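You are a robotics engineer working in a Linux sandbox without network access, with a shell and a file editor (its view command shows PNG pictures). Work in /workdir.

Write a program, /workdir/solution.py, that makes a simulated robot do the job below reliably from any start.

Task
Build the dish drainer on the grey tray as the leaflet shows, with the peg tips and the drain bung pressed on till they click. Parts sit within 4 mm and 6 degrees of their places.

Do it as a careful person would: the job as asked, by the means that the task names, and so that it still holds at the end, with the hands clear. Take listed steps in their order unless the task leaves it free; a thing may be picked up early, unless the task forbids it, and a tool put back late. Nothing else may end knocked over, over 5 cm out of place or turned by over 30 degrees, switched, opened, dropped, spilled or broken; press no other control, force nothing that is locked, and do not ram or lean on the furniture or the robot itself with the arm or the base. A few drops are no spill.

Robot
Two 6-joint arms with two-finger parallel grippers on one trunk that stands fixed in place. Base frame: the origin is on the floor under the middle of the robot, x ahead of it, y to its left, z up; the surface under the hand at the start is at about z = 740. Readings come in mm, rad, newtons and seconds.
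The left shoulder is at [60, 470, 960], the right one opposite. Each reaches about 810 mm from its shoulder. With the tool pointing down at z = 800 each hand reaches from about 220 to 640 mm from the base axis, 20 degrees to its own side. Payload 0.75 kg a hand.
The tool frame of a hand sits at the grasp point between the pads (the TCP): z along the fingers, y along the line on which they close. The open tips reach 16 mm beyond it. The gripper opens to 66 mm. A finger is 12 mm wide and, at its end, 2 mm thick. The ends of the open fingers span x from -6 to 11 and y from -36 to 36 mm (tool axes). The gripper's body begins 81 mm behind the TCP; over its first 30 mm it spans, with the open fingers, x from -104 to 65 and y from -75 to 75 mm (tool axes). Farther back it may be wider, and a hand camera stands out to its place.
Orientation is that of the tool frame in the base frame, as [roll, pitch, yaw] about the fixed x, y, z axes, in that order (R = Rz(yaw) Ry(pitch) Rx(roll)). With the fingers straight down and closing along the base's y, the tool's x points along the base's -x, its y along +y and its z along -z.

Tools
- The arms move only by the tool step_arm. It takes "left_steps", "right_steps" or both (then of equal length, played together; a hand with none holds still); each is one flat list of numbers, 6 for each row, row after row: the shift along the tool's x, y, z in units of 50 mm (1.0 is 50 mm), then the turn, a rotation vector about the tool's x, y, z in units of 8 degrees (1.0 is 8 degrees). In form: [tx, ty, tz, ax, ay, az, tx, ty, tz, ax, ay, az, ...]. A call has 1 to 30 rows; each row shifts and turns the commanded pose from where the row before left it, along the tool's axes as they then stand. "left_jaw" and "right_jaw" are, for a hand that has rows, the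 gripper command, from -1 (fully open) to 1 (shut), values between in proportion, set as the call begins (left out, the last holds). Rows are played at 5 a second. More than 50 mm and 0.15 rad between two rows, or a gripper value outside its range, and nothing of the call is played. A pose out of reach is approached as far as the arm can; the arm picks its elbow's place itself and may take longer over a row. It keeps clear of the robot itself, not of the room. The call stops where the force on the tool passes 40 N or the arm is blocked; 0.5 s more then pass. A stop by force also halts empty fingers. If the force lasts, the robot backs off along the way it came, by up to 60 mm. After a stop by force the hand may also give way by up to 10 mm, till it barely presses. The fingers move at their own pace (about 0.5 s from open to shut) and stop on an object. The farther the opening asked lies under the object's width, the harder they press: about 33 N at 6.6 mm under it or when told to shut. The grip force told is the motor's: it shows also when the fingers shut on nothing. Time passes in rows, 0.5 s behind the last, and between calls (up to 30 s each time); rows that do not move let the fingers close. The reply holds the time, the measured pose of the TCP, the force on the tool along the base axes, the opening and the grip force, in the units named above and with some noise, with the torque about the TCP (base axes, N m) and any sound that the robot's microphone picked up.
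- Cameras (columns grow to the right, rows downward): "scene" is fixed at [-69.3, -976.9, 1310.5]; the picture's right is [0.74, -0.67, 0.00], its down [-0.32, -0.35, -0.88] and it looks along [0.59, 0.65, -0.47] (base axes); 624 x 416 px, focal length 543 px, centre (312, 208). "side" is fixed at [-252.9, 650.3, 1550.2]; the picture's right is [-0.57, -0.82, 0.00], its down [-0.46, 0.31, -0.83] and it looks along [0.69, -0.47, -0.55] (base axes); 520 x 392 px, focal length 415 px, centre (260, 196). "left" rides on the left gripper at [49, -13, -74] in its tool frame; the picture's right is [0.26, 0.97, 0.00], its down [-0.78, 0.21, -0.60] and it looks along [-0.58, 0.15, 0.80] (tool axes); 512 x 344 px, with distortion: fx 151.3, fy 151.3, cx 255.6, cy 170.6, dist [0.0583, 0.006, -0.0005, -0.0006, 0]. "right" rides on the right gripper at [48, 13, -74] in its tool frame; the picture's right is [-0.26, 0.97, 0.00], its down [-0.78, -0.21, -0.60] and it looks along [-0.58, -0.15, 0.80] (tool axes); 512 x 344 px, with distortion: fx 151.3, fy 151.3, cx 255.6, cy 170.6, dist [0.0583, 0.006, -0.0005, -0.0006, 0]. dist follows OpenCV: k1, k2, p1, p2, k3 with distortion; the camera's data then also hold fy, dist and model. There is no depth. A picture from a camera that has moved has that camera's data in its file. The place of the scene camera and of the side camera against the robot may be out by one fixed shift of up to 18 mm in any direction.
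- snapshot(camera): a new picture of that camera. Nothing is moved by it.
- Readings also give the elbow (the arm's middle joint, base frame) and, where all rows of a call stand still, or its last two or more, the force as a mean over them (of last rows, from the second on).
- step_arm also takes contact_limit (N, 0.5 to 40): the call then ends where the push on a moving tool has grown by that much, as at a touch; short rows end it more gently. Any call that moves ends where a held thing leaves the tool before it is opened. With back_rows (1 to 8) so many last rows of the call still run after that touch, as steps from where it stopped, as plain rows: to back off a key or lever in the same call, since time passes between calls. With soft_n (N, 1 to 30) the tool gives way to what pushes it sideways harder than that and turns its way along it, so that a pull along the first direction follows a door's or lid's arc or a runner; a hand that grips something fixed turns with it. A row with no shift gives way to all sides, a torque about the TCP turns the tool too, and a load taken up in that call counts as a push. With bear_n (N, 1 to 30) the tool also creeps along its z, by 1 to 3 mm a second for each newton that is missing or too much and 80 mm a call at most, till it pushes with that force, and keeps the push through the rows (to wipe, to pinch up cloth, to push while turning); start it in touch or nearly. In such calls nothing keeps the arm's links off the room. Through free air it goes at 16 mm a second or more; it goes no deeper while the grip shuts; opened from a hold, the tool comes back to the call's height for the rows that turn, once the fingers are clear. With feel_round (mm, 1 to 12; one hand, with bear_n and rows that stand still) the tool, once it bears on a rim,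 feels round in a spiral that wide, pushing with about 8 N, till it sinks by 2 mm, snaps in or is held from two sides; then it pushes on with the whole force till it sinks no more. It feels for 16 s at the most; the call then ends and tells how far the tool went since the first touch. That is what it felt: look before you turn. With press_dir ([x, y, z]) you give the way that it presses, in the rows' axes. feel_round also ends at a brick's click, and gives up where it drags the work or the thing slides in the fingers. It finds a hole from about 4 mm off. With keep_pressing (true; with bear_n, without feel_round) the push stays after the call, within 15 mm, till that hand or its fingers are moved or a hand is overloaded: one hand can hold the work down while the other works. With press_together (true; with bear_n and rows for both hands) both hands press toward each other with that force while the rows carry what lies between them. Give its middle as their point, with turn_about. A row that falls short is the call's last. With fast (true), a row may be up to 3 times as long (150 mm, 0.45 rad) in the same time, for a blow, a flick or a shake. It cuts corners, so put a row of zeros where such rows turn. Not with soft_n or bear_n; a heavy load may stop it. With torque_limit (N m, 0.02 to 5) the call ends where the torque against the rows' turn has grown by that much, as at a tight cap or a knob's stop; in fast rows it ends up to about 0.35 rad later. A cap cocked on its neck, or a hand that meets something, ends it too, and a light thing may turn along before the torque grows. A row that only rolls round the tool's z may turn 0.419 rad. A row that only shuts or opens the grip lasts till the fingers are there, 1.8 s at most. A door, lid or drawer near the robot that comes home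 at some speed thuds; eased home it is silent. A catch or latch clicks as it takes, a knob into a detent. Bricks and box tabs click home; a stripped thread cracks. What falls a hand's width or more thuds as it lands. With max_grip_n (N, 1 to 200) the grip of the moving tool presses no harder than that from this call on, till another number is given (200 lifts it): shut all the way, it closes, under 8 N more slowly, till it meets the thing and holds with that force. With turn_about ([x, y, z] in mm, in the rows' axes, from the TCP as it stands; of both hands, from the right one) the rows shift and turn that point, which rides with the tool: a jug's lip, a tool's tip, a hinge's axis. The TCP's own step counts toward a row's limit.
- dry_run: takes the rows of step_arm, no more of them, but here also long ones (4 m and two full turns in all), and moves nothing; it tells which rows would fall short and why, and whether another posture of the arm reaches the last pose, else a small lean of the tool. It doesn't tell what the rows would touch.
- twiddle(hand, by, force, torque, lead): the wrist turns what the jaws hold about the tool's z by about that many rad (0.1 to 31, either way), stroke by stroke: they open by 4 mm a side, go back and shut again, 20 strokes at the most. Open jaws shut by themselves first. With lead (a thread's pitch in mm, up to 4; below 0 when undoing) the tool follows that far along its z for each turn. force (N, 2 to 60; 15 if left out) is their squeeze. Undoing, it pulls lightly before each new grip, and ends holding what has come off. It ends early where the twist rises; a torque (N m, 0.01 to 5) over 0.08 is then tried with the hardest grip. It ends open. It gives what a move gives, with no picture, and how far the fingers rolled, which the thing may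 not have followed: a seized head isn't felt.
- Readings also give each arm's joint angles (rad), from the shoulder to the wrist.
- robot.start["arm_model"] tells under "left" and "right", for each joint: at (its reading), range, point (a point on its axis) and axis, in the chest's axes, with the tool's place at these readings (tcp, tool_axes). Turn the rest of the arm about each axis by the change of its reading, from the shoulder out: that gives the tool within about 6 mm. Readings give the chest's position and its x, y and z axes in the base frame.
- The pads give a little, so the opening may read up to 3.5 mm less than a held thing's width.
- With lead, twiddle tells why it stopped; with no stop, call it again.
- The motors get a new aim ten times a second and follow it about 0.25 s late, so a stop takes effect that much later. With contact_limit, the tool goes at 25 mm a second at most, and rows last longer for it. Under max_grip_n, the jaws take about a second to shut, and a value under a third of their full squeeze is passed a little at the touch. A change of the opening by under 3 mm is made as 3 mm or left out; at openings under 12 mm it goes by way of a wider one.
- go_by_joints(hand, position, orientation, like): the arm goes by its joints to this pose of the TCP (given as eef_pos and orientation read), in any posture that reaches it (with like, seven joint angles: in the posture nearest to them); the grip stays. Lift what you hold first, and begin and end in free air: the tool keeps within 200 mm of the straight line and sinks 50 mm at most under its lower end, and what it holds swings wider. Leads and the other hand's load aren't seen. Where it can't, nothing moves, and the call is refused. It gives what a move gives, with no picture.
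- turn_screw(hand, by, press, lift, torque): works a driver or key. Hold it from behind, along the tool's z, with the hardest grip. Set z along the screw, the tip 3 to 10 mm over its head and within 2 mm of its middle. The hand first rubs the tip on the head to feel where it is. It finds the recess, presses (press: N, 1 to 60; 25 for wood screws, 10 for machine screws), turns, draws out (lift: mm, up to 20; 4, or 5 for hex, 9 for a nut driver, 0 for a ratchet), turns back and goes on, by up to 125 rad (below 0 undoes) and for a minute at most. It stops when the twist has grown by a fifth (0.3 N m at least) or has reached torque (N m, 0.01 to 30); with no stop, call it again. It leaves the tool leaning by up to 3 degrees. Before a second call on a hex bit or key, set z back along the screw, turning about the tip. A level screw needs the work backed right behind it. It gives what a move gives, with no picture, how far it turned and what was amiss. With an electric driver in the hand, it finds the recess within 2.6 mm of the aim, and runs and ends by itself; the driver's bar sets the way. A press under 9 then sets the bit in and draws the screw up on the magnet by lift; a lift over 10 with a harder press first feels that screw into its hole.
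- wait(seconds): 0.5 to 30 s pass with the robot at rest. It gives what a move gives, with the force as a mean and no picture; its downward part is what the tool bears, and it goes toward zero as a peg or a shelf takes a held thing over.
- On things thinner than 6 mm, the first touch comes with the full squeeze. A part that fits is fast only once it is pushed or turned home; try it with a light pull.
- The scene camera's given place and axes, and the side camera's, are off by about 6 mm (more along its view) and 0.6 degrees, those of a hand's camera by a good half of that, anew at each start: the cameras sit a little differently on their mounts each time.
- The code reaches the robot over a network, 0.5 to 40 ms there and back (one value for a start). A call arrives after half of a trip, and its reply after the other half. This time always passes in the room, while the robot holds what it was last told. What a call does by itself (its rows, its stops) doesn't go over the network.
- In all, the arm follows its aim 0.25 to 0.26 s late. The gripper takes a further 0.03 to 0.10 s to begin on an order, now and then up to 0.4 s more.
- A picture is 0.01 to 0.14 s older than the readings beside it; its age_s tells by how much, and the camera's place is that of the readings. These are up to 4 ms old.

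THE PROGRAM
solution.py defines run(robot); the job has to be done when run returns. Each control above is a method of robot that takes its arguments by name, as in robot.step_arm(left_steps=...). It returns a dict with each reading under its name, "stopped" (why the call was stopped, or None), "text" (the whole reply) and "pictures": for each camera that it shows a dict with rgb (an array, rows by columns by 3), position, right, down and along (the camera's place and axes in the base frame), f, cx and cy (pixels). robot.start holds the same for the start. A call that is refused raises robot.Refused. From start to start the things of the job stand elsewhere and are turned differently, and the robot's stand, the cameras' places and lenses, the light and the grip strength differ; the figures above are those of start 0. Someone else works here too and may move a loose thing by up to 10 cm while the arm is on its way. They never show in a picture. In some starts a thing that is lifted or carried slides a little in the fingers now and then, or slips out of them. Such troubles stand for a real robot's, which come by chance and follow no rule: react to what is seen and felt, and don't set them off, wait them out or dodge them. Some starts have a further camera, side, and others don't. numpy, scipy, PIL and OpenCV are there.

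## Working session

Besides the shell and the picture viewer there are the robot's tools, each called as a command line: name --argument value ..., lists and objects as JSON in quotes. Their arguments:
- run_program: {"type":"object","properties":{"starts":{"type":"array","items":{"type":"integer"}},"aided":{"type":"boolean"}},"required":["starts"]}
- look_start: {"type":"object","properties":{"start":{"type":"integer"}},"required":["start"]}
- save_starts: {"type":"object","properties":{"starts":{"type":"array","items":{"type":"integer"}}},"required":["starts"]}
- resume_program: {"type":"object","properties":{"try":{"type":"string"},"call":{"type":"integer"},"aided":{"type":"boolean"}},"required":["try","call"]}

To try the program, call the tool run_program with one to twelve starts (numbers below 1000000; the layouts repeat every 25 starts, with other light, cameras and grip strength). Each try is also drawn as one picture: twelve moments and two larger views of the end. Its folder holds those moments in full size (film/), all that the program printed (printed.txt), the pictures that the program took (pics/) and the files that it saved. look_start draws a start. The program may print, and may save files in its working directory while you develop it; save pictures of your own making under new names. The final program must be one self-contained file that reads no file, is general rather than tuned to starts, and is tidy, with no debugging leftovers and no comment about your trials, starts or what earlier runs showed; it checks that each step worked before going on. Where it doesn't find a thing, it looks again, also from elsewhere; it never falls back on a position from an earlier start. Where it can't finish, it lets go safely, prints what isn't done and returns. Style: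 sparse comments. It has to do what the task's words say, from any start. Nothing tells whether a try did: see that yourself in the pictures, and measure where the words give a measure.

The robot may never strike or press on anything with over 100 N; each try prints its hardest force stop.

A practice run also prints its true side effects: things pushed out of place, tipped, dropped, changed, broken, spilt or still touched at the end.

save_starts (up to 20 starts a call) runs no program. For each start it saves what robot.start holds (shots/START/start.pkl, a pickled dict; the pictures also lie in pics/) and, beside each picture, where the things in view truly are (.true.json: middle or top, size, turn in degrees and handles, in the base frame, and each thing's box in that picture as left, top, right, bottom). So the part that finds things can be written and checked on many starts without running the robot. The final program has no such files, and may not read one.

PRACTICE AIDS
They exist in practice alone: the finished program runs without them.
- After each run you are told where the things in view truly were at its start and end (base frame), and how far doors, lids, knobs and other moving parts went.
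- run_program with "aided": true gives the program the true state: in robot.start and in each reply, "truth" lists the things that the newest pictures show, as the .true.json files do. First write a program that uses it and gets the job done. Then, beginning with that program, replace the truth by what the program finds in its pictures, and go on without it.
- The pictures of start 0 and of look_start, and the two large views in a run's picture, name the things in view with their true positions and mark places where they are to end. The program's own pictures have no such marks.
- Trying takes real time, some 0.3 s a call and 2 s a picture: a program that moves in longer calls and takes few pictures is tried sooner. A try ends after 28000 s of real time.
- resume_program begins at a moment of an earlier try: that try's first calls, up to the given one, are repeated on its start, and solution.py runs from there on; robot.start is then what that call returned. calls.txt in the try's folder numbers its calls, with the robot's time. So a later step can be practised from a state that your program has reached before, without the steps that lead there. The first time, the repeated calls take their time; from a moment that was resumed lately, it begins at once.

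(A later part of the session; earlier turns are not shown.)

```bash
cd /workdir; cat dev/src/a_math.py dev/src/b_shapes.py
```

```text
"""Builds the dish drainer: rails, hoops, pegs, tips, bung, cup and strainer, in the leaflet's order.

The hand cameras are matched against models of the parts. One filter keeps the poses of all things
and the errors of both arms, so every grasp and fit is aimed by what the last picture showed.
Lengths are in mm and angles in rad.
"""
import copy
import functools
import itertools
from types import SimpleNamespace

import cv2
import numpy as np
from scipy.spatial import ConvexHull
from scipy.spatial.transform import Rotation

EX, EY, EZ = np.eye(3)
DEG = np.pi / 180
TABLE_Z, MAT_Z = 740.0, 750.0
inv, norm = np.linalg.inv, np.linalg.norm


def unit(v):
    return v / np.maximum(norm(v, axis=-1, keepdims=True), 1e-9)


def dot(a, b):
    return np.einsum('...i,...i->...', a, b)


def pose(p=(0, 0, 0), turn=(0, 0, 0)):
    """Poses from positions and rotation vectors, single or stacked."""
    p, turn = np.broadcast_arrays(np.asarray(p, float), np.asarray(turn, float))
    T = np.zeros(p.shape[:-1] + (4, 4))
    T[..., :3, :3] = cv2.Rodrigues(turn.copy())[0] if p.ndim == 1 else Rotation.from_rotvec(turn.copy()).as_matrix()
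    T[..., :3, 3] = p
    T[..., 3, 3] = 1
    return T


def from_axes(p, *axes):
    T = pose(p)
    u, _, v = np.linalg.svd(np.column_stack(axes))
    T[:3, :3] = u @ v
    return T


def spin(turn, about=(0, 0, 0)):
    return pose(about, turn) @ pose(-np.asarray(about, float))


def rotvec(T):
    return Rotation.from_matrix(T[..., :3, :3]).as_rotvec()


def carry(T, points):
    return points @ np.swapaxes(T[..., :3, :3], -1, -2) + (T[..., None, :3, 3] if T.ndim > 2 else T[:3, 3])


def offset(a, b):
    """The shift and the turn that lead from pose a to pose b."""
    return b[:3, 3] - a[:3, 3], rotvec(b @ inv(a))


def blend(a, b, share):
    shift, turn = offset(a, b)
    return pose(shift * share) @ spin(turn * share, a[:3, 3]) @ a


def screw(axes, through):
    """Twists (velocity at the origin, then spin) of unit turns about the axes, as columns."""
    return np.vstack([np.cross(through, axes).T, axes.T])
FULL = 2 * np.pi
ANY, BRIGHT, DARK, WARM, COOL, GREEN, RED = range(7)
TINTS = np.array([[0, 0, 0], [1, 1, 1], [-1, -1, -1], [3, 1, -4], [-1, -2, 3], [-3, 3, 0], [3, -3, 0]], np.float32) / 3


class Shape:
    """The edges of a thing that show in a picture, and the solids that hide what lies behind it.

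    A mark is a point on an edge: place, direction, the two faces' normals, radius (on a rod's outline),
    length, and how the inside differs in colour across a crease and across the outline.
    """

    def __init__(self, tint):
        self.tint, self.marks, self.rods = tint, np.zeros((0, 16)), np.zeros((0, 7))
        self.hulls, self.corners, self.probes = [], [], np.zeros((0, 4))

    @property
    def middle(self):
        return (self.probes[:, :3].min(0) + self.probes[:, :3].max(0)) / 2

    @property
    def size(self):
        return np.ptp(self.probes[:, :3], axis=0).max()

    def probe(self, a, b, radius, spacing):
        """Balls along a line, by which the thing's distance from others is taken."""
        points = np.linspace(a, b, int(norm(b - a) / spacing) + 2)
        self.probes = np.unique(np.vstack([self.probes, np.c_[points, np.full(len(points), radius)].round(2)]), axis=0)

    def mark(self, points, along, face, other, radius, length, crease, outline):
        columns = [np.broadcast_to(v, points.shape) for v in (points, along, face, other)]
        rest = np.tile([radius, length, crease, self.tint if outline is None else outline], (len(points), 1))
        self.marks = np.vstack([self.marks, np.hstack(columns + [rest])])

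    def line(self, a, b, face, other, count, crease=ANY, outline=None):
        a, b = np.array(a, float), np.array(b, float)
        along = unit(np.cross(face, other))
        share = (np.arange(count)[:, None] + 0.5) / count
        self.mark(a + (b - a) * share, along, face, other, 0, norm(b - a) / count, crease, outline)

    def ring(self, centre, radius, count, up=1, wall=1, crease=BRIGHT, outline=None, arc=(0, 2 * np.pi)):
        """A round edge of a face that looks up or down; its wall looks outward (1) or inward (-1)."""
        angle = arc[0] + (np.arange(count) + 0.5) / count * (arc[1] - arc[0])
        out = np.c_[np.cos(angle), np.sin(angle), np.zeros(count)]
        other = out if wall > 0 else EZ * up
        self.mark(centre + radius * out, np.cross(EZ * up, out * wall), EZ * up, other, 0,
                  radius * (arc[1] - arc[0]) / count, crease, outline)

    def rod(self, a, b, radius, count, outline=None):
        a, b = np.array(a, float), np.array(b, float)
        self.rods = np.vstack([self.rods, np.r_[a, b, radius]])
        if radius < 6.5 and norm(b - a) > 8:
            self.probe(a + unit(b - a) * radius, b - unit(b - a) * radius, radius, 5)
        else:
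            for angle in np.linspace(0, FULL, int(radius / 2) + 5, endpoint=False):
                out = radius * np.array([np.cos(angle), np.sin(angle), 0])
                self.probe(a + out, b + out, 0, 20)
        for side in (1, -1) if count else ():
            points = a + (b - a) * (np.arange(count)[:, None] + 0.5) / count
            self.mark(points, side * unit(b - a), 0, 0, radius, norm(b - a) / count, ANY, outline)

    def hull(self, corners, spacing=20):
        corners = np.array(corners, float)
        planes = np.unique(ConvexHull(corners).equations.round(4), axis=0)
        self.corners.append(corners)
        self.hulls.append(planes)
        touching = np.abs(corners @ planes[:, :3].T + planes[:, 3]) < 0.05
        for i, j in itertools.combinations(range(len(corners)), 2):
            if (touching[i] & touching[j]).sum() > 1:
                self.probe(corners[i], corners[j], 0, spacing)

    def box(self, low, high, counts):
        self.hull(list(itertools.product(*zip(low, high))))
        for (i, j, k), si, sj in itertools.product(((2, 1, 0), (2, 0, 1), (0, 1, 2)), (0, 1), (0, 1)):
            a = np.array(low, float)
            a[i], a[j] = (low, high)[si][i], (low, high)[sj][j]
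            b = a.copy()
            b[k] = high[k]
            self.line(a, b, np.eye(3)[i] * (2 * si - 1), np.eye(3)[j] * (2 * sj - 1), counts[k],
                      BRIGHT if i == 2 and si else ANY)

    def rounded(self, low, high, radius, z, counts, **style):
        (x0, y0), (x1, y1) = np.add(low, radius), np.subtract(high, radius)
        corners = np.array([(x1, y1, z), (x0, y1, z), (x0, y0, z), (x1, y0, z)], float)
        for i, out in enumerate((EY, -EX, -EY, EX)):
            self.ring(corners[i], radius, 4, arc=(i * np.pi / 2, (i + 1) * np.pi / 2), **style)
            self.line(corners[i] + out * radius, corners[(i + 1) % 4] + out * radius, EZ, out, counts[i % 2], **style)


class D:
    floor, rim_z, rim_x, rim_y, rim_r = 5, 15, 160, 110, 17.4
    pin_r, pin_top, pin_z, pin_h = 4.2, 3, 17, 22
    hx, hy0, hy1, hp, py, pp = -36, -76, 20, 104, 80, 118
    ring_x, ring_y, ring_r, ring_ri, ring_z = 118, -58, 32.2, 28.7, 18
    boss_x, boss_y, boss_r, boss_ri, boss_z = 122, 28, 8, 4, 13.3
    pinhole, hole, peghole = 4.63, 3.2, 6.2
    ho_x0, ho_x1, ho_y, ho_z = -147.4, 64.8, 104, 22
    mat_x0, mat_x1, mat_y0, mat_y1 = -250.3, 77.5, -749, 129.5
    hoop_w, hoop_z, hoop_c, hoop_r = 48, 88, 23.3, 3
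    peg_r, peg_top = 6, 5.2
    tip_r, tip_z, tip_r1, tip_r2, tip_ri, peg_h = 10, 11.4, 10, 8, 6.3, 117.3
    cup_ri, str_t, str_r, knob_r, knob_z, knob_z2 = 25, 4, 3.9, 8.1, 78.7, 87.6
    bung_r, bung_z, bung_r2, bung_h, bung_ri = 12, 11, 5.9, 21.2, 8.3
    fax, faz, fbx, fbz, ffx, ffy, fox, foy, fay = 4.7, 16.4, -4.7, 14.7, -29.4, 7.6, 16.8, 24.3, 2.3


def tray_shape():
    s = Shape(COOL)
    s.rounded((-D.rim_x, -D.rim_y), (D.rim_x, D.rim_y), D.rim_r, D.rim_z, (50, 34), crease=BRIGHT)
    s.hull(list(itertools.product((-156, 156), (-106, 106), (0, D.floor))))
    pins = [(D.hx + g * D.hp, y) for g in (-1, 1) for y in (D.hy0, D.hy1)] + [(g * D.pp, D.py) for g in (-1, 1)]
    for x, y in pins:
        s.rod((x, y, D.floor), (x, y, D.pin_z), D.pin_r, 5, ANY)
        s.ring((x, y, D.pin_h), D.pin_top, 10, outline=BRIGHT)
    s.ring((D.ring_x, D.ring_y, D.ring_z), D.ring_r, 60, outline=BRIGHT)
    s.ring((D.ring_x, D.ring_y, D.ring_z), D.ring_ri, 56, wall=-1)
    s.ring((D.boss_x, D.boss_y, D.boss_z), D.boss_r, 20, outline=BRIGHT)
    s.ring((D.boss_x, D.boss_y, D.boss_z), D.boss_ri, 12, wall=-1)
    s.probes = np.vstack([s.probes, s.marks[:, :4] * [1, 1, 1, 0]])
    return s


def rail_shape(length, width, height, holes):
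    s = Shape(WARM)
    s.box((-length / 2, -width / 2, 0), (length / 2, width / 2, height), (50, 5, 4))
    for x, radius in holes:
        s.ring((x, 0, height), radius, 14, wall=-1)
    return s


def bench_shape():
    """The green mat with the packing block on it, from the middle of the hoops."""
    s = Shape(WARM)
    s.box((D.ho_x0, -D.ho_y, 0), (D.ho_x1, D.ho_y, D.ho_z), (40, 40, 4))
    s.rounded((D.mat_x0, D.mat_y0), (D.mat_x1, D.mat_y1), 15, 0, (55, 145), crease=BRIGHT, outline=GREEN)
    return s


def hoop_shape():
    s = Shape(ANY)
    bend = [(D.hoop_w - D.hoop_c * (1 - np.cos(a)), D.hoop_z - D.hoop_c * (1 - np.sin(a))) for a in np.linspace(0, np.pi / 2, 5)]
    half = [(D.hoop_w, 0)] + bend
    path = half + [(-x, z) for x, z in half[::-1]]
    for (x0, z0), (x1, z1) in zip(path, path[1:]):
        s.rod((x0, 0, z0), (x1, 0, z1), D.hoop_r, 24 if np.hypot(x1 - x0, z1 - z0) > 20 else 4)
    for x in (-D.hoop_w, D.hoop_w):
        s.ring((x, 0, 0), D.hoop_r, 8, up=-1, crease=ANY)
    return s


def stack_shape(tint, *steps):
    """A round thing from its steps: bottom, top, and the radius at each of the two."""
    s = Shape(tint)
    for z0, z1, r0, r1 in steps:
        count, inner = int(r0 * 1.2) + 16, ANY if z0 else None
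        s.rod((0, 0, z0), (0, 0, z1), (r0 + r1) / 2, int((z1 - z0) / 3) + 1, inner)
        s.ring((0, 0, z0), r0, count, up=-1, crease=ANY, outline=inner)
        s.ring((0, 0, z1), r1, count, outline=inner)
    return s


def finger_shape(side):
    """From the pad's plane; it looks toward -y if side is 1."""
    s, flip = Shape(DARK), np.array([1, side, 1])
    tip, heel, back, knee = np.array([(D.fax, 0, D.faz), (D.fbx, 0, D.fbz), (D.ffx, D.ffy, -60), (D.fox, D.foy, -38)]) * flip
    thick = EY * side * D.fay
    s.hull([tip, heel, back, knee, tip + thick, heel + thick, flip * (18.7, 5.7, -40), flip * (-20, 25, -60)])
    s.hull([flip * (x, y, z) for x, z in ((18.7, -39), (25, -44), (27.5, -51), (25, -58), (19.5, -61), (-19, -60)) for y in (6, 24)])
    s.hull([flip * c for c in itertools.product((-20, 19.5), (7, 25), (-81, -60))])
    for a, b, out, count in ((tip + thick, blend_points(tip + thick, knee, 0.55), EY * side + EX, 16), (tip, heel, EZ, 4),
                             (heel, blend_points(heel, back, 0.85), -EX - EY * side, 20)):
        eye = np.array([48, -side * 20, -74]) - a
        along = unit(b - a) * np.sign(np.cross(b - a, eye) @ out)
        s.mark(a + (b - a) * (np.arange(count)[:, None] + 0.5) / count, along, unit(eye), unit(eye), 0, norm(b - a) / count, DARK, DARK)
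    return s


def blocks_shape(spacing, *blocks):
    s = Shape(ANY)
    for spans in blocks:
        s.hull(list(itertools.product(*spans)), spacing)
    return s


def room_shape():
    """The table, the mat and the leaflet, from the middle of the hoops."""
    s = blocks_shape(1e4, ((-330, 600), (-1200, 1200), (-60, TABLE_Z - MAT_Z)), ((D.mat_x0, D.mat_x1), (D.mat_y0, D.mat_y1), (-20, 0)))
    s.hull([(x, y, z) for x, z in ((115, -10), (400, -10), (255, 280), (400, 280)) for y in (-480, 50)], 1e4)
    return s


def blend_points(a, b, share):
    return a + (b - a) * share


def make_shapes():
    cup = stack_shape(COOL, (0, 72, 28, 28))
    cup.ring((0, 0, 72), D.cup_ri, 40, wall=-1)
    tip = stack_shape(RED, (0, D.tip_z, D.tip_r, D.tip_r), (D.tip_z, 16, D.tip_r1, D.tip_r2))
    tip.ring((0, 0, 0), D.tip_ri, 20, up=-1, wall=-1)
    bung = stack_shape(DARK, (0, D.bung_z, D.bung_r, D.bung_r), (D.bung_z, D.bung_h, D.bung_r2, D.bung_r2))
    bung.ring((0, 0, 0), D.bung_ri, 20, up=-1, wall=-1)
    return {
        'bench': bench_shape(), 'tray': tray_shape(), 'hoop': hoop_shape(), 'cup': cup, 'tip': tip, 'bung': bung,
        'hoop rail': rail_shape(230, 22, 22, [(x, D.hole) for x in range(-85, 86, 34)] + [(x, D.pinhole) for x in (-D.hp, D.hp)]),
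        'peg rail': rail_shape(260, 26, 24, [(x, D.peghole) for x in (-85, 0, 85)] + [(x, D.pinhole) for x in (-D.pp, D.pp)]),
        'peg': stack_shape(ANY, (0, D.peg_h, D.peg_r, D.peg_r)),
        'strainer': stack_shape(ANY, (0, D.str_t, 24, 24), (D.str_t, D.knob_z, D.str_r, D.str_r), (D.knob_z, D.knob_z2, D.knob_r, D.knob_r)),
        'finger+': finger_shape(1), 'finger-': finger_shape(-1), 'room': room_shape(),
        'stand': blocks_shape(1e4, ((-200, 195), (-660, 660), (600, 840))),
        'palm': blocks_shape(25, ((-36, 27), (-78, 78), (-120, -79)), ((-110, -30), (-28, 28), (-160, -100)),
                             ((20, 68), (-32, 32), (-100, -65)), ((-42, 42), (-45, 45), (-245, -120)))}


SHAPES = make_shapes()
```

```bash
cd /workdir; cat dev/src/k_job.py
```

```text
FLOOR = 5.0
SQUEEZE = {'tip': 6, 'bung': 7, 'cup': 9}
SNAPPING = ('tip', 'bung')
FEELERS = [(0, 0), (0, 0)] + [(radius * np.cos(angle), radius * np.sin(angle))
                              for radius, count in ((1, 4), (1.9, 6)) for angle in np.arange(count) * FULL / count + radius]


class Builder(Mover):
    """The steps of the leaflet."""

    def list_steps(self):
        """Each step has a kind of part, its seat on the tray, how far it goes in, and the steps that it rests on."""
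        def steps(kind, seats, travel, on=()):
            seats = sorted(seats, key=lambda T: -norm(carry(self.tray.T, T[:3, 3]) - self.right.links.shoulder))
            return [SimpleNamespace(kind=kind, seat=T, travel=travel, on=list(on), part=None) for T in seats]

        rails = steps('hoop rail', [pose((D.hx, y, FLOOR)) for y in (D.hy0, D.hy1)], 17)
        peg_rail = steps('peg rail', [pose((0, D.py, FLOOR))], 17)
        hoops = steps('hoop', [pose((D.hx + x, -28, FLOOR), EZ * np.pi / 2) for x in range(-85, 86, 34)], 22, rails)
        pegs = steps('peg', [pose((x, D.py, FLOOR)) for x in (-85, 0, 85)], 24, peg_rail)
        tips = [steps('tip', [raised(peg.seat, 106.5)], 11.5, [peg])[0] for peg in pegs]
        bung = steps('bung', [pose((D.boss_x, D.boss_y, FLOOR))], 8.3)
        cup = steps('cup', [pose((D.ring_x, D.ring_y, FLOOR))], 13)
        return rails + peg_rail + hoops + pegs + tips + bung + cup + steps('strainer', [raised(cup[0].seat, 3)], 69, cup)

    def seat(self, step):
        """Where a step's part has to go, by where the parts under it really sit."""
        T = self.tray.T @ step.seat
        moves = [under.part.T @ inv(self.tray.T @ under.seat @ nearest_turn(under.part, self.tray.T @ under.seat)) for under in step.on]
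        if step.kind == 'hoop':
            feet = [carry(move, carry(self.tray.T, np.array([step.seat[0, 3], under.seat[1, 3], 25])))
                    for move, under in zip(moves, step.on)]
            across = unit((feet[0] - feet[1]) * [1, 1, 0])
            return from_axes(np.r_[np.mean(feet, 0)[:2], T[2, 3]], across * np.sign(across @ T[:3, 0]),
                             np.cross(EZ, across) * np.sign(across @ T[:3, 0]), EZ)
        mouth = T[:3, 3] + EZ * step.travel
        return pose((carry(moves[0], mouth) - mouth) * [1, 1, 0]) @ T if moves else T

    def sits(self, step, part):
        """If the part is in its place, with a margin to spare."""
        T = self.tray.T @ step.seat
        T = T @ nearest_turn(part, T)
        shift = carry(part.T, part.shape.middle) - carry(T, part.shape.middle)
        axes = [2] if len(TURNS[part.kind]) > 2 else [0, 2]
        return norm(shift) < 3.6 and all(part.T[:3, i] @ T[:3, i] > np.cos(5 * DEG) for i in axes)

    def watch(self, arm, *unsure):
        """Looks, and gives up the attempt if something is not where the map has it."""
        self.look(arm, *unsure)
        for thing in unsure:
            if thing.parent not in self.arms and not agrees(thing):
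                thing.lost = True
        for thing in self.things:
            if thing.lost and thing not in self.missing:
                raise Setback(f'the {thing.kind} is not where it was')

    def come_over(self, arm, T, opening=None):
        """Stops well above a pose, to see that the way down is free."""
        self.make_room(arm, T[:3, 3])
        if norm(arm.T[:3, 3] - T[:3, 3]) > 70:
            above = arm.links.tool(arm.nearest(raised(T, 55)))
            if strain(arm, above) < NEVER and self.scene(arm).gap(loaded(arm, opening or arm.width), above) > 8:
                self.travel(arm, above, opening)
                self.watch(arm, *filter(None, [arm.held]))

    def close_on(self, arm, thing, grip, relative):
        """Brings the open hand from close by to its pose relative to the thing, and shuts it."""
        for _ in range(2):
            self.watch(arm, thing)
            shift, _ = offset(arm.T, thing.T @ relative @ BACK)
            if norm(shift) < 4:
                break
            self.glide(arm, thing.T @ relative @ BACK)
        self.glide(arm, thing.T @ relative @ pose(-EZ * 12))
        self.look(arm, thing)
        arm.settle(thing.T @ relative, -arm.T[:3, 2] * 10)
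        if norm(offset(arm.T, thing.T @ relative)[0]) > 1.5:
            arm.settle(thing.T @ relative, -arm.T[:3, 2] * 6)
        self.jaws(arm, 0, SQUEEZE.get(thing.kind, 200))
        if not 0.4 * grip.width < arm.width < grip.width + 4:
            self.jaws(arm, grip.opening)
            thing.lost = thing.parent not in self.arms
            raise Setback(f'the grip missed the {thing.kind}')

    def fetch(self, thing, plan):
        arm, relative = plan.arm, inv(thing.T) @ plan.tool
        self.come_over(arm, thing.T @ relative @ BACK, plan.grip.opening)
        self.travel(arm, thing.T @ relative @ BACK, plan.grip.opening)
        thing.loosen([1, 1, 0.5, 0.005, 0.005, 0.01])
        self.close_on(arm, thing, plan.grip, relative)
        self.take_up(arm, thing, plan.grip)
        self.glide(arm, raised(arm.T, 32), 8)
        self.look(arm, thing)

    def hand_over(self, thing, plan):
        giver, taker, passing = plan.arm, plan.passing.taker, plan.passing
        relative = nearest_turn(thing, giver.T @ inv(plan.grip.T)).T @ plan.grip.T @ inv(passing.giving) @ passing.taking
        self.make_room(giver, passing.giving[:3, 3])
        self.travel(giver, passing.giving)
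        thing.loosen([0.5, 0.1, 0.5, 0.005, 0.02, 0.005])
        self.look(giver, thing)
        self.travel(taker, thing.T @ relative @ BACK, passing.grip.opening)
        giver.anchor()
        self.close_on(taker, thing, passing.grip, relative)
        self.jaws(giver, plan.grip.opening)
        giver.held = None
        self.take_up(taker, thing, passing.grip)
        self.glide(giver, giver.T @ BACK)
        self.look(taker, thing)
        self.park(giver)

    def lower(self, arm, thing, seat, travel):
        """Lowers the held thing into a seat, gently and as often as it takes; returns the tool's pose for a height."""
        grip = copy.copy(arm.grip)
        grip.T = inv(thing.local)
        turn = inv(seat()) @ self.offers(arm, thing, seat(), travel + 12, [grip])[1][0] @ thing.local

        def tool(height, aside=(0, 0)):
            return pose((*aside, height)) @ seat() @ turn @ inv(thing.local)

        def miss():
            return thing.T[:3, 3] - seat()[:3, 3]

        self.come_over(arm, tool(travel + 12))
        self.travel(arm, tool(travel + 12))
        thing.loosen([0.5, 0.1, 0.5, 0.005, 0.02, 0.005])
        self.watch(arm, thing)
        depths = [depth for depth in (2.5, 5.5, 9, 14, 20, 28, 38, 48, 58) if depth < travel - 2] + [travel]
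        for aside in FEELERS:
            arm.settle(tool(travel + 5), EZ * 6)
            thing.loosen([0.2, 0.1, 0.2, 0.003, 0.008, 0.003])
            self.watch(arm, thing)
            for _ in range(4):
                arm.settle(tool(travel + 2.5, aside), EZ * 6)
                if norm(miss()[:2] - aside) < 0.45 or not travel:
                    break
            self.trace('near', aside, miss(), thing.match)
            for depth in depths:
                self.checked(arm, arm.advance(tool(travel - depth, aside)))
                self.trace('down', travel - depth, miss(), arm.force, arm.width)
                if miss()[2] > travel - depth + 2.2:
                    break
            if miss()[2] < (travel - 2.5 if thing.kind in SNAPPING else 2.5):
                return tool
            self.tray.loosen([0.5, 0.5, 0, 0, 0, 0.003])
        raise Setback(f'the {thing.kind} did not go in')

    def trace(self, *words):
        pass

    def press(self, arm, T, point):
        """Presses straight down, harder and harder, and tells if something clicked."""
        for force in (6, 10, 14, 18, 22, 26):
            here = raised(T, arm.T[2, 3] - T[2, 3] - 1)
            reply = arm.advance(here, arm.push_for(-EZ * force, point))
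            self.trace('push', force, arm.T[:3, 3] - T[:3, 3], arm.force, arm.width, reply['text'])
            if 'snap' in reply['text'] or reply['stopped'] or arm.T[2, 3] < T[2, 3] - 5:
                break
        arm.anchor()
        return 'snap' in reply['text']

    def release(self, arm, parent):
        thing = arm.held
        self.jaws(arm, arm.grip.opening)
        self.let_go(arm, parent)
        self.tray.loosen([0.5, 0.5, 0, 0, 0, 0.003])
        self.glide(arm, arm.T @ BACK)
        self.look(arm, thing)

    def attempt(self, step):
        """Gets a part to the step's seat, by as many stages as it takes."""
        for _ in range(6):
            free = [t for t in self.parts(step.kind) if not t.lost and all(t is not other.part for other in self.steps)]
            free.sort(key=lambda t: (t.parent not in self.arms, t.parent is self.bench, self.failures.get(t, 0), t.T[1, 3]))
            thing, plan = next(((t, plan) for t in free for plan in [self.plan(t, self.seat(step), step.travel + 12)] if plan), (None, None))
            if plan is None:
                raise Setback(f'no {step.kind} can be brought there')
            self.failures[thing] = self.failures.get(thing, 0) + 1
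            self.trace('plan', step.kind, plan)
            arm = plan.arm
            if arm.held is not thing:
                self.fetch(thing, plan)
            if hasattr(plan, 'passing'):
                self.hand_over(thing, plan)
            elif hasattr(plan, 'stop'):
                self.lower(arm, thing, lambda: plan.stop, 0)
                self.release(arm, None)
            else:
                return self.fit_in(arm, thing, step)
        raise Setback(f'the {step.kind} found no way to its place')

    def fit_in(self, arm, thing, step):
        tool = self.lower(arm, thing, lambda: self.seat(step), step.travel)
        clicked = True
        if thing.kind in SNAPPING:
            self.jaws(arm, 0)
            clicked = self.press(arm, tool(0), thing.T[:3, 3])
        self.release(arm, self.tray)
        self.trace('released', step.kind, thing.T[:3, 3] - self.seat(step)[:3, 3], thing.match, clicked)
        if not (agrees(thing) and self.sits(step, thing)):
            thing.loosen([1, 1, 3, 0.02, 0.02, 0.01])
            views = self.views_of(middle(thing), 60 + 0.4 * thing.shape.size, 2)
            thing.lost = not agrees(thing)
            self.trace('rechecked', step.kind, thing.T[:3, 3] - self.seat(step)[:3, 3], thing.match, len(views))
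        if thing.lost or not self.sits(step, thing) or not clicked:
            raise Setback(f'the {step.kind} does not sit in its place')
        step.part = thing

    def recover(self):
        """Clears the hands and finds what was lost."""
        for arm in self.arms:
            self.back_off(arm)
        for thing in sorted(self.things, key=lambda t: -t.shape.size):
            if thing.lost and thing not in self.missing and not self.locate(thing):
                self.missing.add(thing)

    def build(self):
        self.missing, self.failures = set(), {}
        self.survey()
        self.recover()
        self.steps = self.list_steps()
        self.trace('surveyed')
        for step in self.steps:
            for _ in range(5):
                try:
                    self.attempt(step)
                    break
                except Setback as setback:
                    print(setback)
                    self.trace('setback', str(setback))
                    self.recover()
            if step.part is None:
                break
        for arm in self.arms:
            self.park(arm)


def nearest_turn(thing, T):
    """The turn about its own axis that leaves a thing as it is and brings pose T nearest to its pose."""
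    yaw = np.arctan2(*(inv(T) @ thing.T)[1::-1, 0])
    return pose(turn=EZ * (yaw if len(TURNS[thing.kind]) > 2 else np.pi * np.round(yaw / np.pi)))
```

```bash
cd /workdir; cat dev/src/j_moves.py
```

```text
SWEEPS = {'right': [((-176, -280, 240), 0, 0, 0), ((-86, -250, 210), 15, 15, 0), ((-86, -110, 230), 70, 25, 60),
                    ((-245, -200, 190), 30, 0, 0), ((-255, -400, 190), 0, 0, 0), ((-136, -380, 160), -80, 10, -60),
                    ((-250, -600, 190), -20, 0, 0), ((-46, -560, 190), 20, 15, 0), ((20, -700, 190), 0, 20, -10),
                    ((-190, -680, 160), 0, 15, -90)],
          'left': [((-176, 80, 250), 0, 0, 0), ((-96, 80, 230), -30, 25, -30), ((-226, 0, 210), -70, 10, -70),
                   ((-255, -60, 200), -10, 0, 0), ((-156, 170, 210), 50, 20, -20), ((-250, 130, 180), 0, 0, 0)]}
SLIDE = [3, 0.3, 3, 0.02, 0.12, 0.02]
NUDGE = [3, 3, 0.3, 0.002, 0.002, 0.025]


class Setback(Exception):
    """A step did not work and is to be tried afresh."""


def agrees(thing, least=0.62):
    return thing.shown > 4 and thing.match > least * USUAL[thing.kind]


class Mover(Planner):
    """Single moves, looks and searches."""

    def checked(self, arm, reply):
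        """Notices a lost load and a stopped move."""
        thing = arm.held
        if thing and arm.width < 0.4 * arm.grip.width:
            self.let_go(arm, None)
            thing.lost = True
            raise Setback(f'the {thing.kind} slipped out')
        if reply['stopped']:
            raise Setback('a move was stopped')

    def travel(self, arm, T, opening=None):
        path = self.route(arm, arm.links.solve(T), max(arm.width, opening or 0))
        if path is None:
            raise Setback('no clear way')
        self.checked(arm, arm.follow(path, opening))

    def glide(self, arm, T, step=12):
        self.checked(arm, arm.follow(arm.line(arm.T, T, step)))

    def jaws(self, arm, opening, force=200):
        return arm.play(arm.aim[None], opening, max_grip_n=force)

    def park(self, arm):
        home = hand_pose((300, arm.links.shoulder[1], 1060))
        if norm(arm.T[:3, 3] - home[:3, 3]) > 60:
            self.travel(arm, home, None if arm.held else OPEN)

    def make_room(self, arm, point):
        """Parks the other arm if it is near the point."""
        other = self.other(arm)
        if np.sign(other.links.shoulder[1]) * (other.T[1, 3] - point[1]) < 330:
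            self.park(other)

    def take_up(self, arm, thing, grip):
        """Enters in the map that the shut fingers hold the thing."""
        local = inv(arm.T) @ thing.T
        turns = inv(TURNS[thing.kind] @ grip.T)
        ideal = turns[np.argmin(norm(rotvec(local @ inv(turns)), axis=1))]
        pinch = EZ * grip.depth
        slide = pinch - carry(ideal @ inv(local), pinch)
        thing.attach(arm, pose(slide * [1, 0, 1]) @ ideal, [1.5, 0.8, 1.5, 0.03, 0.04, 0.03], pinch)
        arm.held, arm.grip = thing, copy.copy(grip)
        self.handled.add(thing.kind)

    def let_go(self, arm, parent):
        """Enters in the map that the held thing now rests on the parent."""
        thing, arm.held = arm.held, None
        local = thing.T if parent is None else inv(parent.T) @ thing.T
        thing.attach(parent, local, [1, 1, 1.5, 0.015, 0.015, 0.01], local[:3, 3])

    def refit(self, view, thing, sigma):
        """Fits a thing that may have shifted: where it was and, if that is poor, farther around."""
        things, before = self.family([thing]), self.save()
        self.fit(view, things)
        kept = self.save() if agrees(thing) else before
        result = thing.match, thing.shown
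        if not agrees(thing, 0.85):
            self.restore(before)
            thing.loosen(sigma)
            usual = USUAL[thing.kind]
            if self.register(view, things, 0.85 * usual, max(result[0] + 0.04, 0.7 * usual), 2):
                return
        self.restore(kept)
        thing.match, thing.shown = result

    def look(self, arm, *unsure):
        """Corrects the map by a new picture. Loose things that no longer match are sought nearby, or else noted as lost."""
        view = arm.snapshot()
        self.tray.loosen([0.15, 0.15, 0, 0, 0, 0.0007])
        apart = self.family(list(unsure) + [t for t in self.things if t.lost])
        for thing in self.things:
            thing.match = thing.shown = 0
        known = [t for t in self.things if t.margin < 0 and t not in apart]
        before = self.save()
        self.fit(view, known)
        odd = [t for t in known if t.parent is None and t is not self.bench and t.shown > 14 and not agrees(t)]
        if odd:
            self.restore(before)
            self.fit(view, [t for t in known if t not in self.family(odd)])
        for thing in odd + list(unsure):
            self.refit(view, thing, SLIDE if thing.parent in self.arms else NUDGE)
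        for thing in odd:
            thing.lost = not agrees(thing, 0.55)
        return view

    def tour(self, arm, poses, look):
        """Goes to those poses that it can, and returns what look gives at each."""
        views = []
        for T in poses:
            T = arm.links.tool(arm.nearest(T))
            self.make_room(arm, T[:3, 3])
            if strain(arm, T) < NEVER and self.scene(arm).gap(loaded(arm, OPEN), T) > 15:
                try:
                    self.travel(arm, T, None if arm.held else OPEN)
                except Setback:
                    self.back_off(arm)
                    continue
                views.append(look())
        return views

    def sweep(self, arm, scatter, look):
        """Pictures of the arm's side of the mat."""
        jitter = scatter * self.random.normal(size=(len(SWEEPS[arm.hand]), 3))
        return self.tour(arm, [hand_pose(carry(self.bench.T, np.add(place, (20 * x, 40 * y, 0))), yaw + 40 * turn, lean, toward)
                               for (place, yaw, lean, toward), (x, y, turn) in zip(SWEEPS[arm.hand], jitter)], look)

    def views_of(self, point, distance, count):
        """Frozen views of a point from different sides, taken by the arm that is best placed."""
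        arm = min(self.arms, key=lambda arm: norm(point - arm.links.shoulder) + 120 * bool(arm.held))
        bearing = np.arctan2(*(point - arm.links.shoulder)[1::-1]) / DEG
        poses = []
        for turn in self.random.uniform(-15, 15) + np.array([0, -55, 55, -25, 25, -90, 90]):
            for lean, far in itertools.product((8, 25, 42), (0, 50, 100)):
                T = hand_pose(point, bearing + turn, lean, bearing + turn / 2) @ pose((-28, 0, -distance - far))
                if len(poses) < count and strain(arm, T) < 8 and self.scene(arm).gap(loaded(arm, OPEN), T) > 20 and T[2, 3] > 800:
                    poses.append(T)
                    break
        return self.tour(arm, poses, lambda: self.look(arm).frozen(arm.fingers))

    def confirm(self, thing, views):
        """Takes close pictures of where a lost thing seems to be, and tells if it is there."""
        point = middle(thing)
        close = self.views_of(point, 45 + 0.45 * thing.shape.size, 2)
        views += close
        reach = 25 + 0.7 * thing.shape.size
        thing.lost = not close or self.find(thing, Mosaic(close, point - reach, point + reach, cell_for(thing))) < 0.68
        return not thing.lost

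    def search_in(self, thing, views, low, high, mosaic=None):
        """Seeks a lost thing in the views; what is not plain is checked from close by."""
        for _ in range(3):
            quality = self.find(thing, mosaic or Mosaic(views, low, high, cell_for(thing)))
            thing.lost, mosaic = quality < 0.85, None
            if not thing.lost or quality < 0.3 or self.confirm(thing, views):
                break
        return not thing.lost

    def locate(self, thing):
        """Finds a lost thing: near where it was, or else anywhere."""
        point, reach = np.r_[middle(thing)[:2], MAT_Z], 130 + 0.6 * thing.shape.size
        views = self.views_of(point, 130 + 0.2 * thing.shape.size, 3)
        if views and self.search_in(thing, views, point - reach, point + reach):
            return True
        for arm in self.arms:
            views += self.sweep(arm, 1, lambda: self.look(arm).frozen(arm.fingers))
        return self.search_in(thing, views, self.bench.T[:2, 3] + SEARCH_LOW, self.bench.T[:2, 3] + SEARCH_HIGH)

    def back_off(self, arm):
        """Gets a hand out of touch after a mishap."""
        arm.anchor()
        if self.scene(arm).gap(loaded(arm, arm.width), arm.T) < 12:
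            goal = raised(arm.T, 35) if arm.held else arm.T @ BACK
            arm.follow(arm.line(arm.T, arm.links.tool(arm.nearest(goal)), 10))
            arm.anchor()

    def survey(self):
        """Learns the errors of both arms and finds all parts."""
        self.find_bench()
        for kind, slots in (('hoop', HOOP_SLOTS), ('peg', PEG_SLOTS)):
            for T in slots:
                Thing(self, kind, self.bench, T, [0.5, 0.5, 0.2, 0.01, 0.01, 0.005])
        pictures = {}
        for arm in self.arms:
            arm.anchor()
        for arm in self.arms:
            pictures[arm] = self.sweep(arm, 0, arm.snapshot)
            self.find_mount(arm, pictures[arm])
            self.calibrate(arm, pictures[arm], [self.bench])

        def views(things):
            return [view for arm in self.arms for view in self.calibrate(arm, pictures[arm], things)]

        low, high = self.bench.T[:2, 3] + SEARCH_LOW, self.bench.T[:2, 3] + SEARCH_HIGH
        frozen = views([self.bench])
        self.tray = self.unseen('tray')
        if self.search_in(self.tray, frozen, low, high) or self.locate(self.tray):
            self.tray.loosen([2, 2, 0, 0, 0, 0.01])
            frozen = views([t for t in self.things if t.margin < 0])
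        mosaic = Mosaic(list(frozen), low, high)
        for kind, count in LOOSE.items():
            for _ in range(count):
                self.search_in(self.unseen(kind), frozen, low, high, mosaic)

    def unseen(self, kind):
        thing = Thing(self, kind, None, self.bench.T @ pose((-120, -350, 0)), np.ones(6))
        thing.lost = True
        return thing


def cell_for(thing):
    return 4 if thing.kind == 'tray' else 2.5
```

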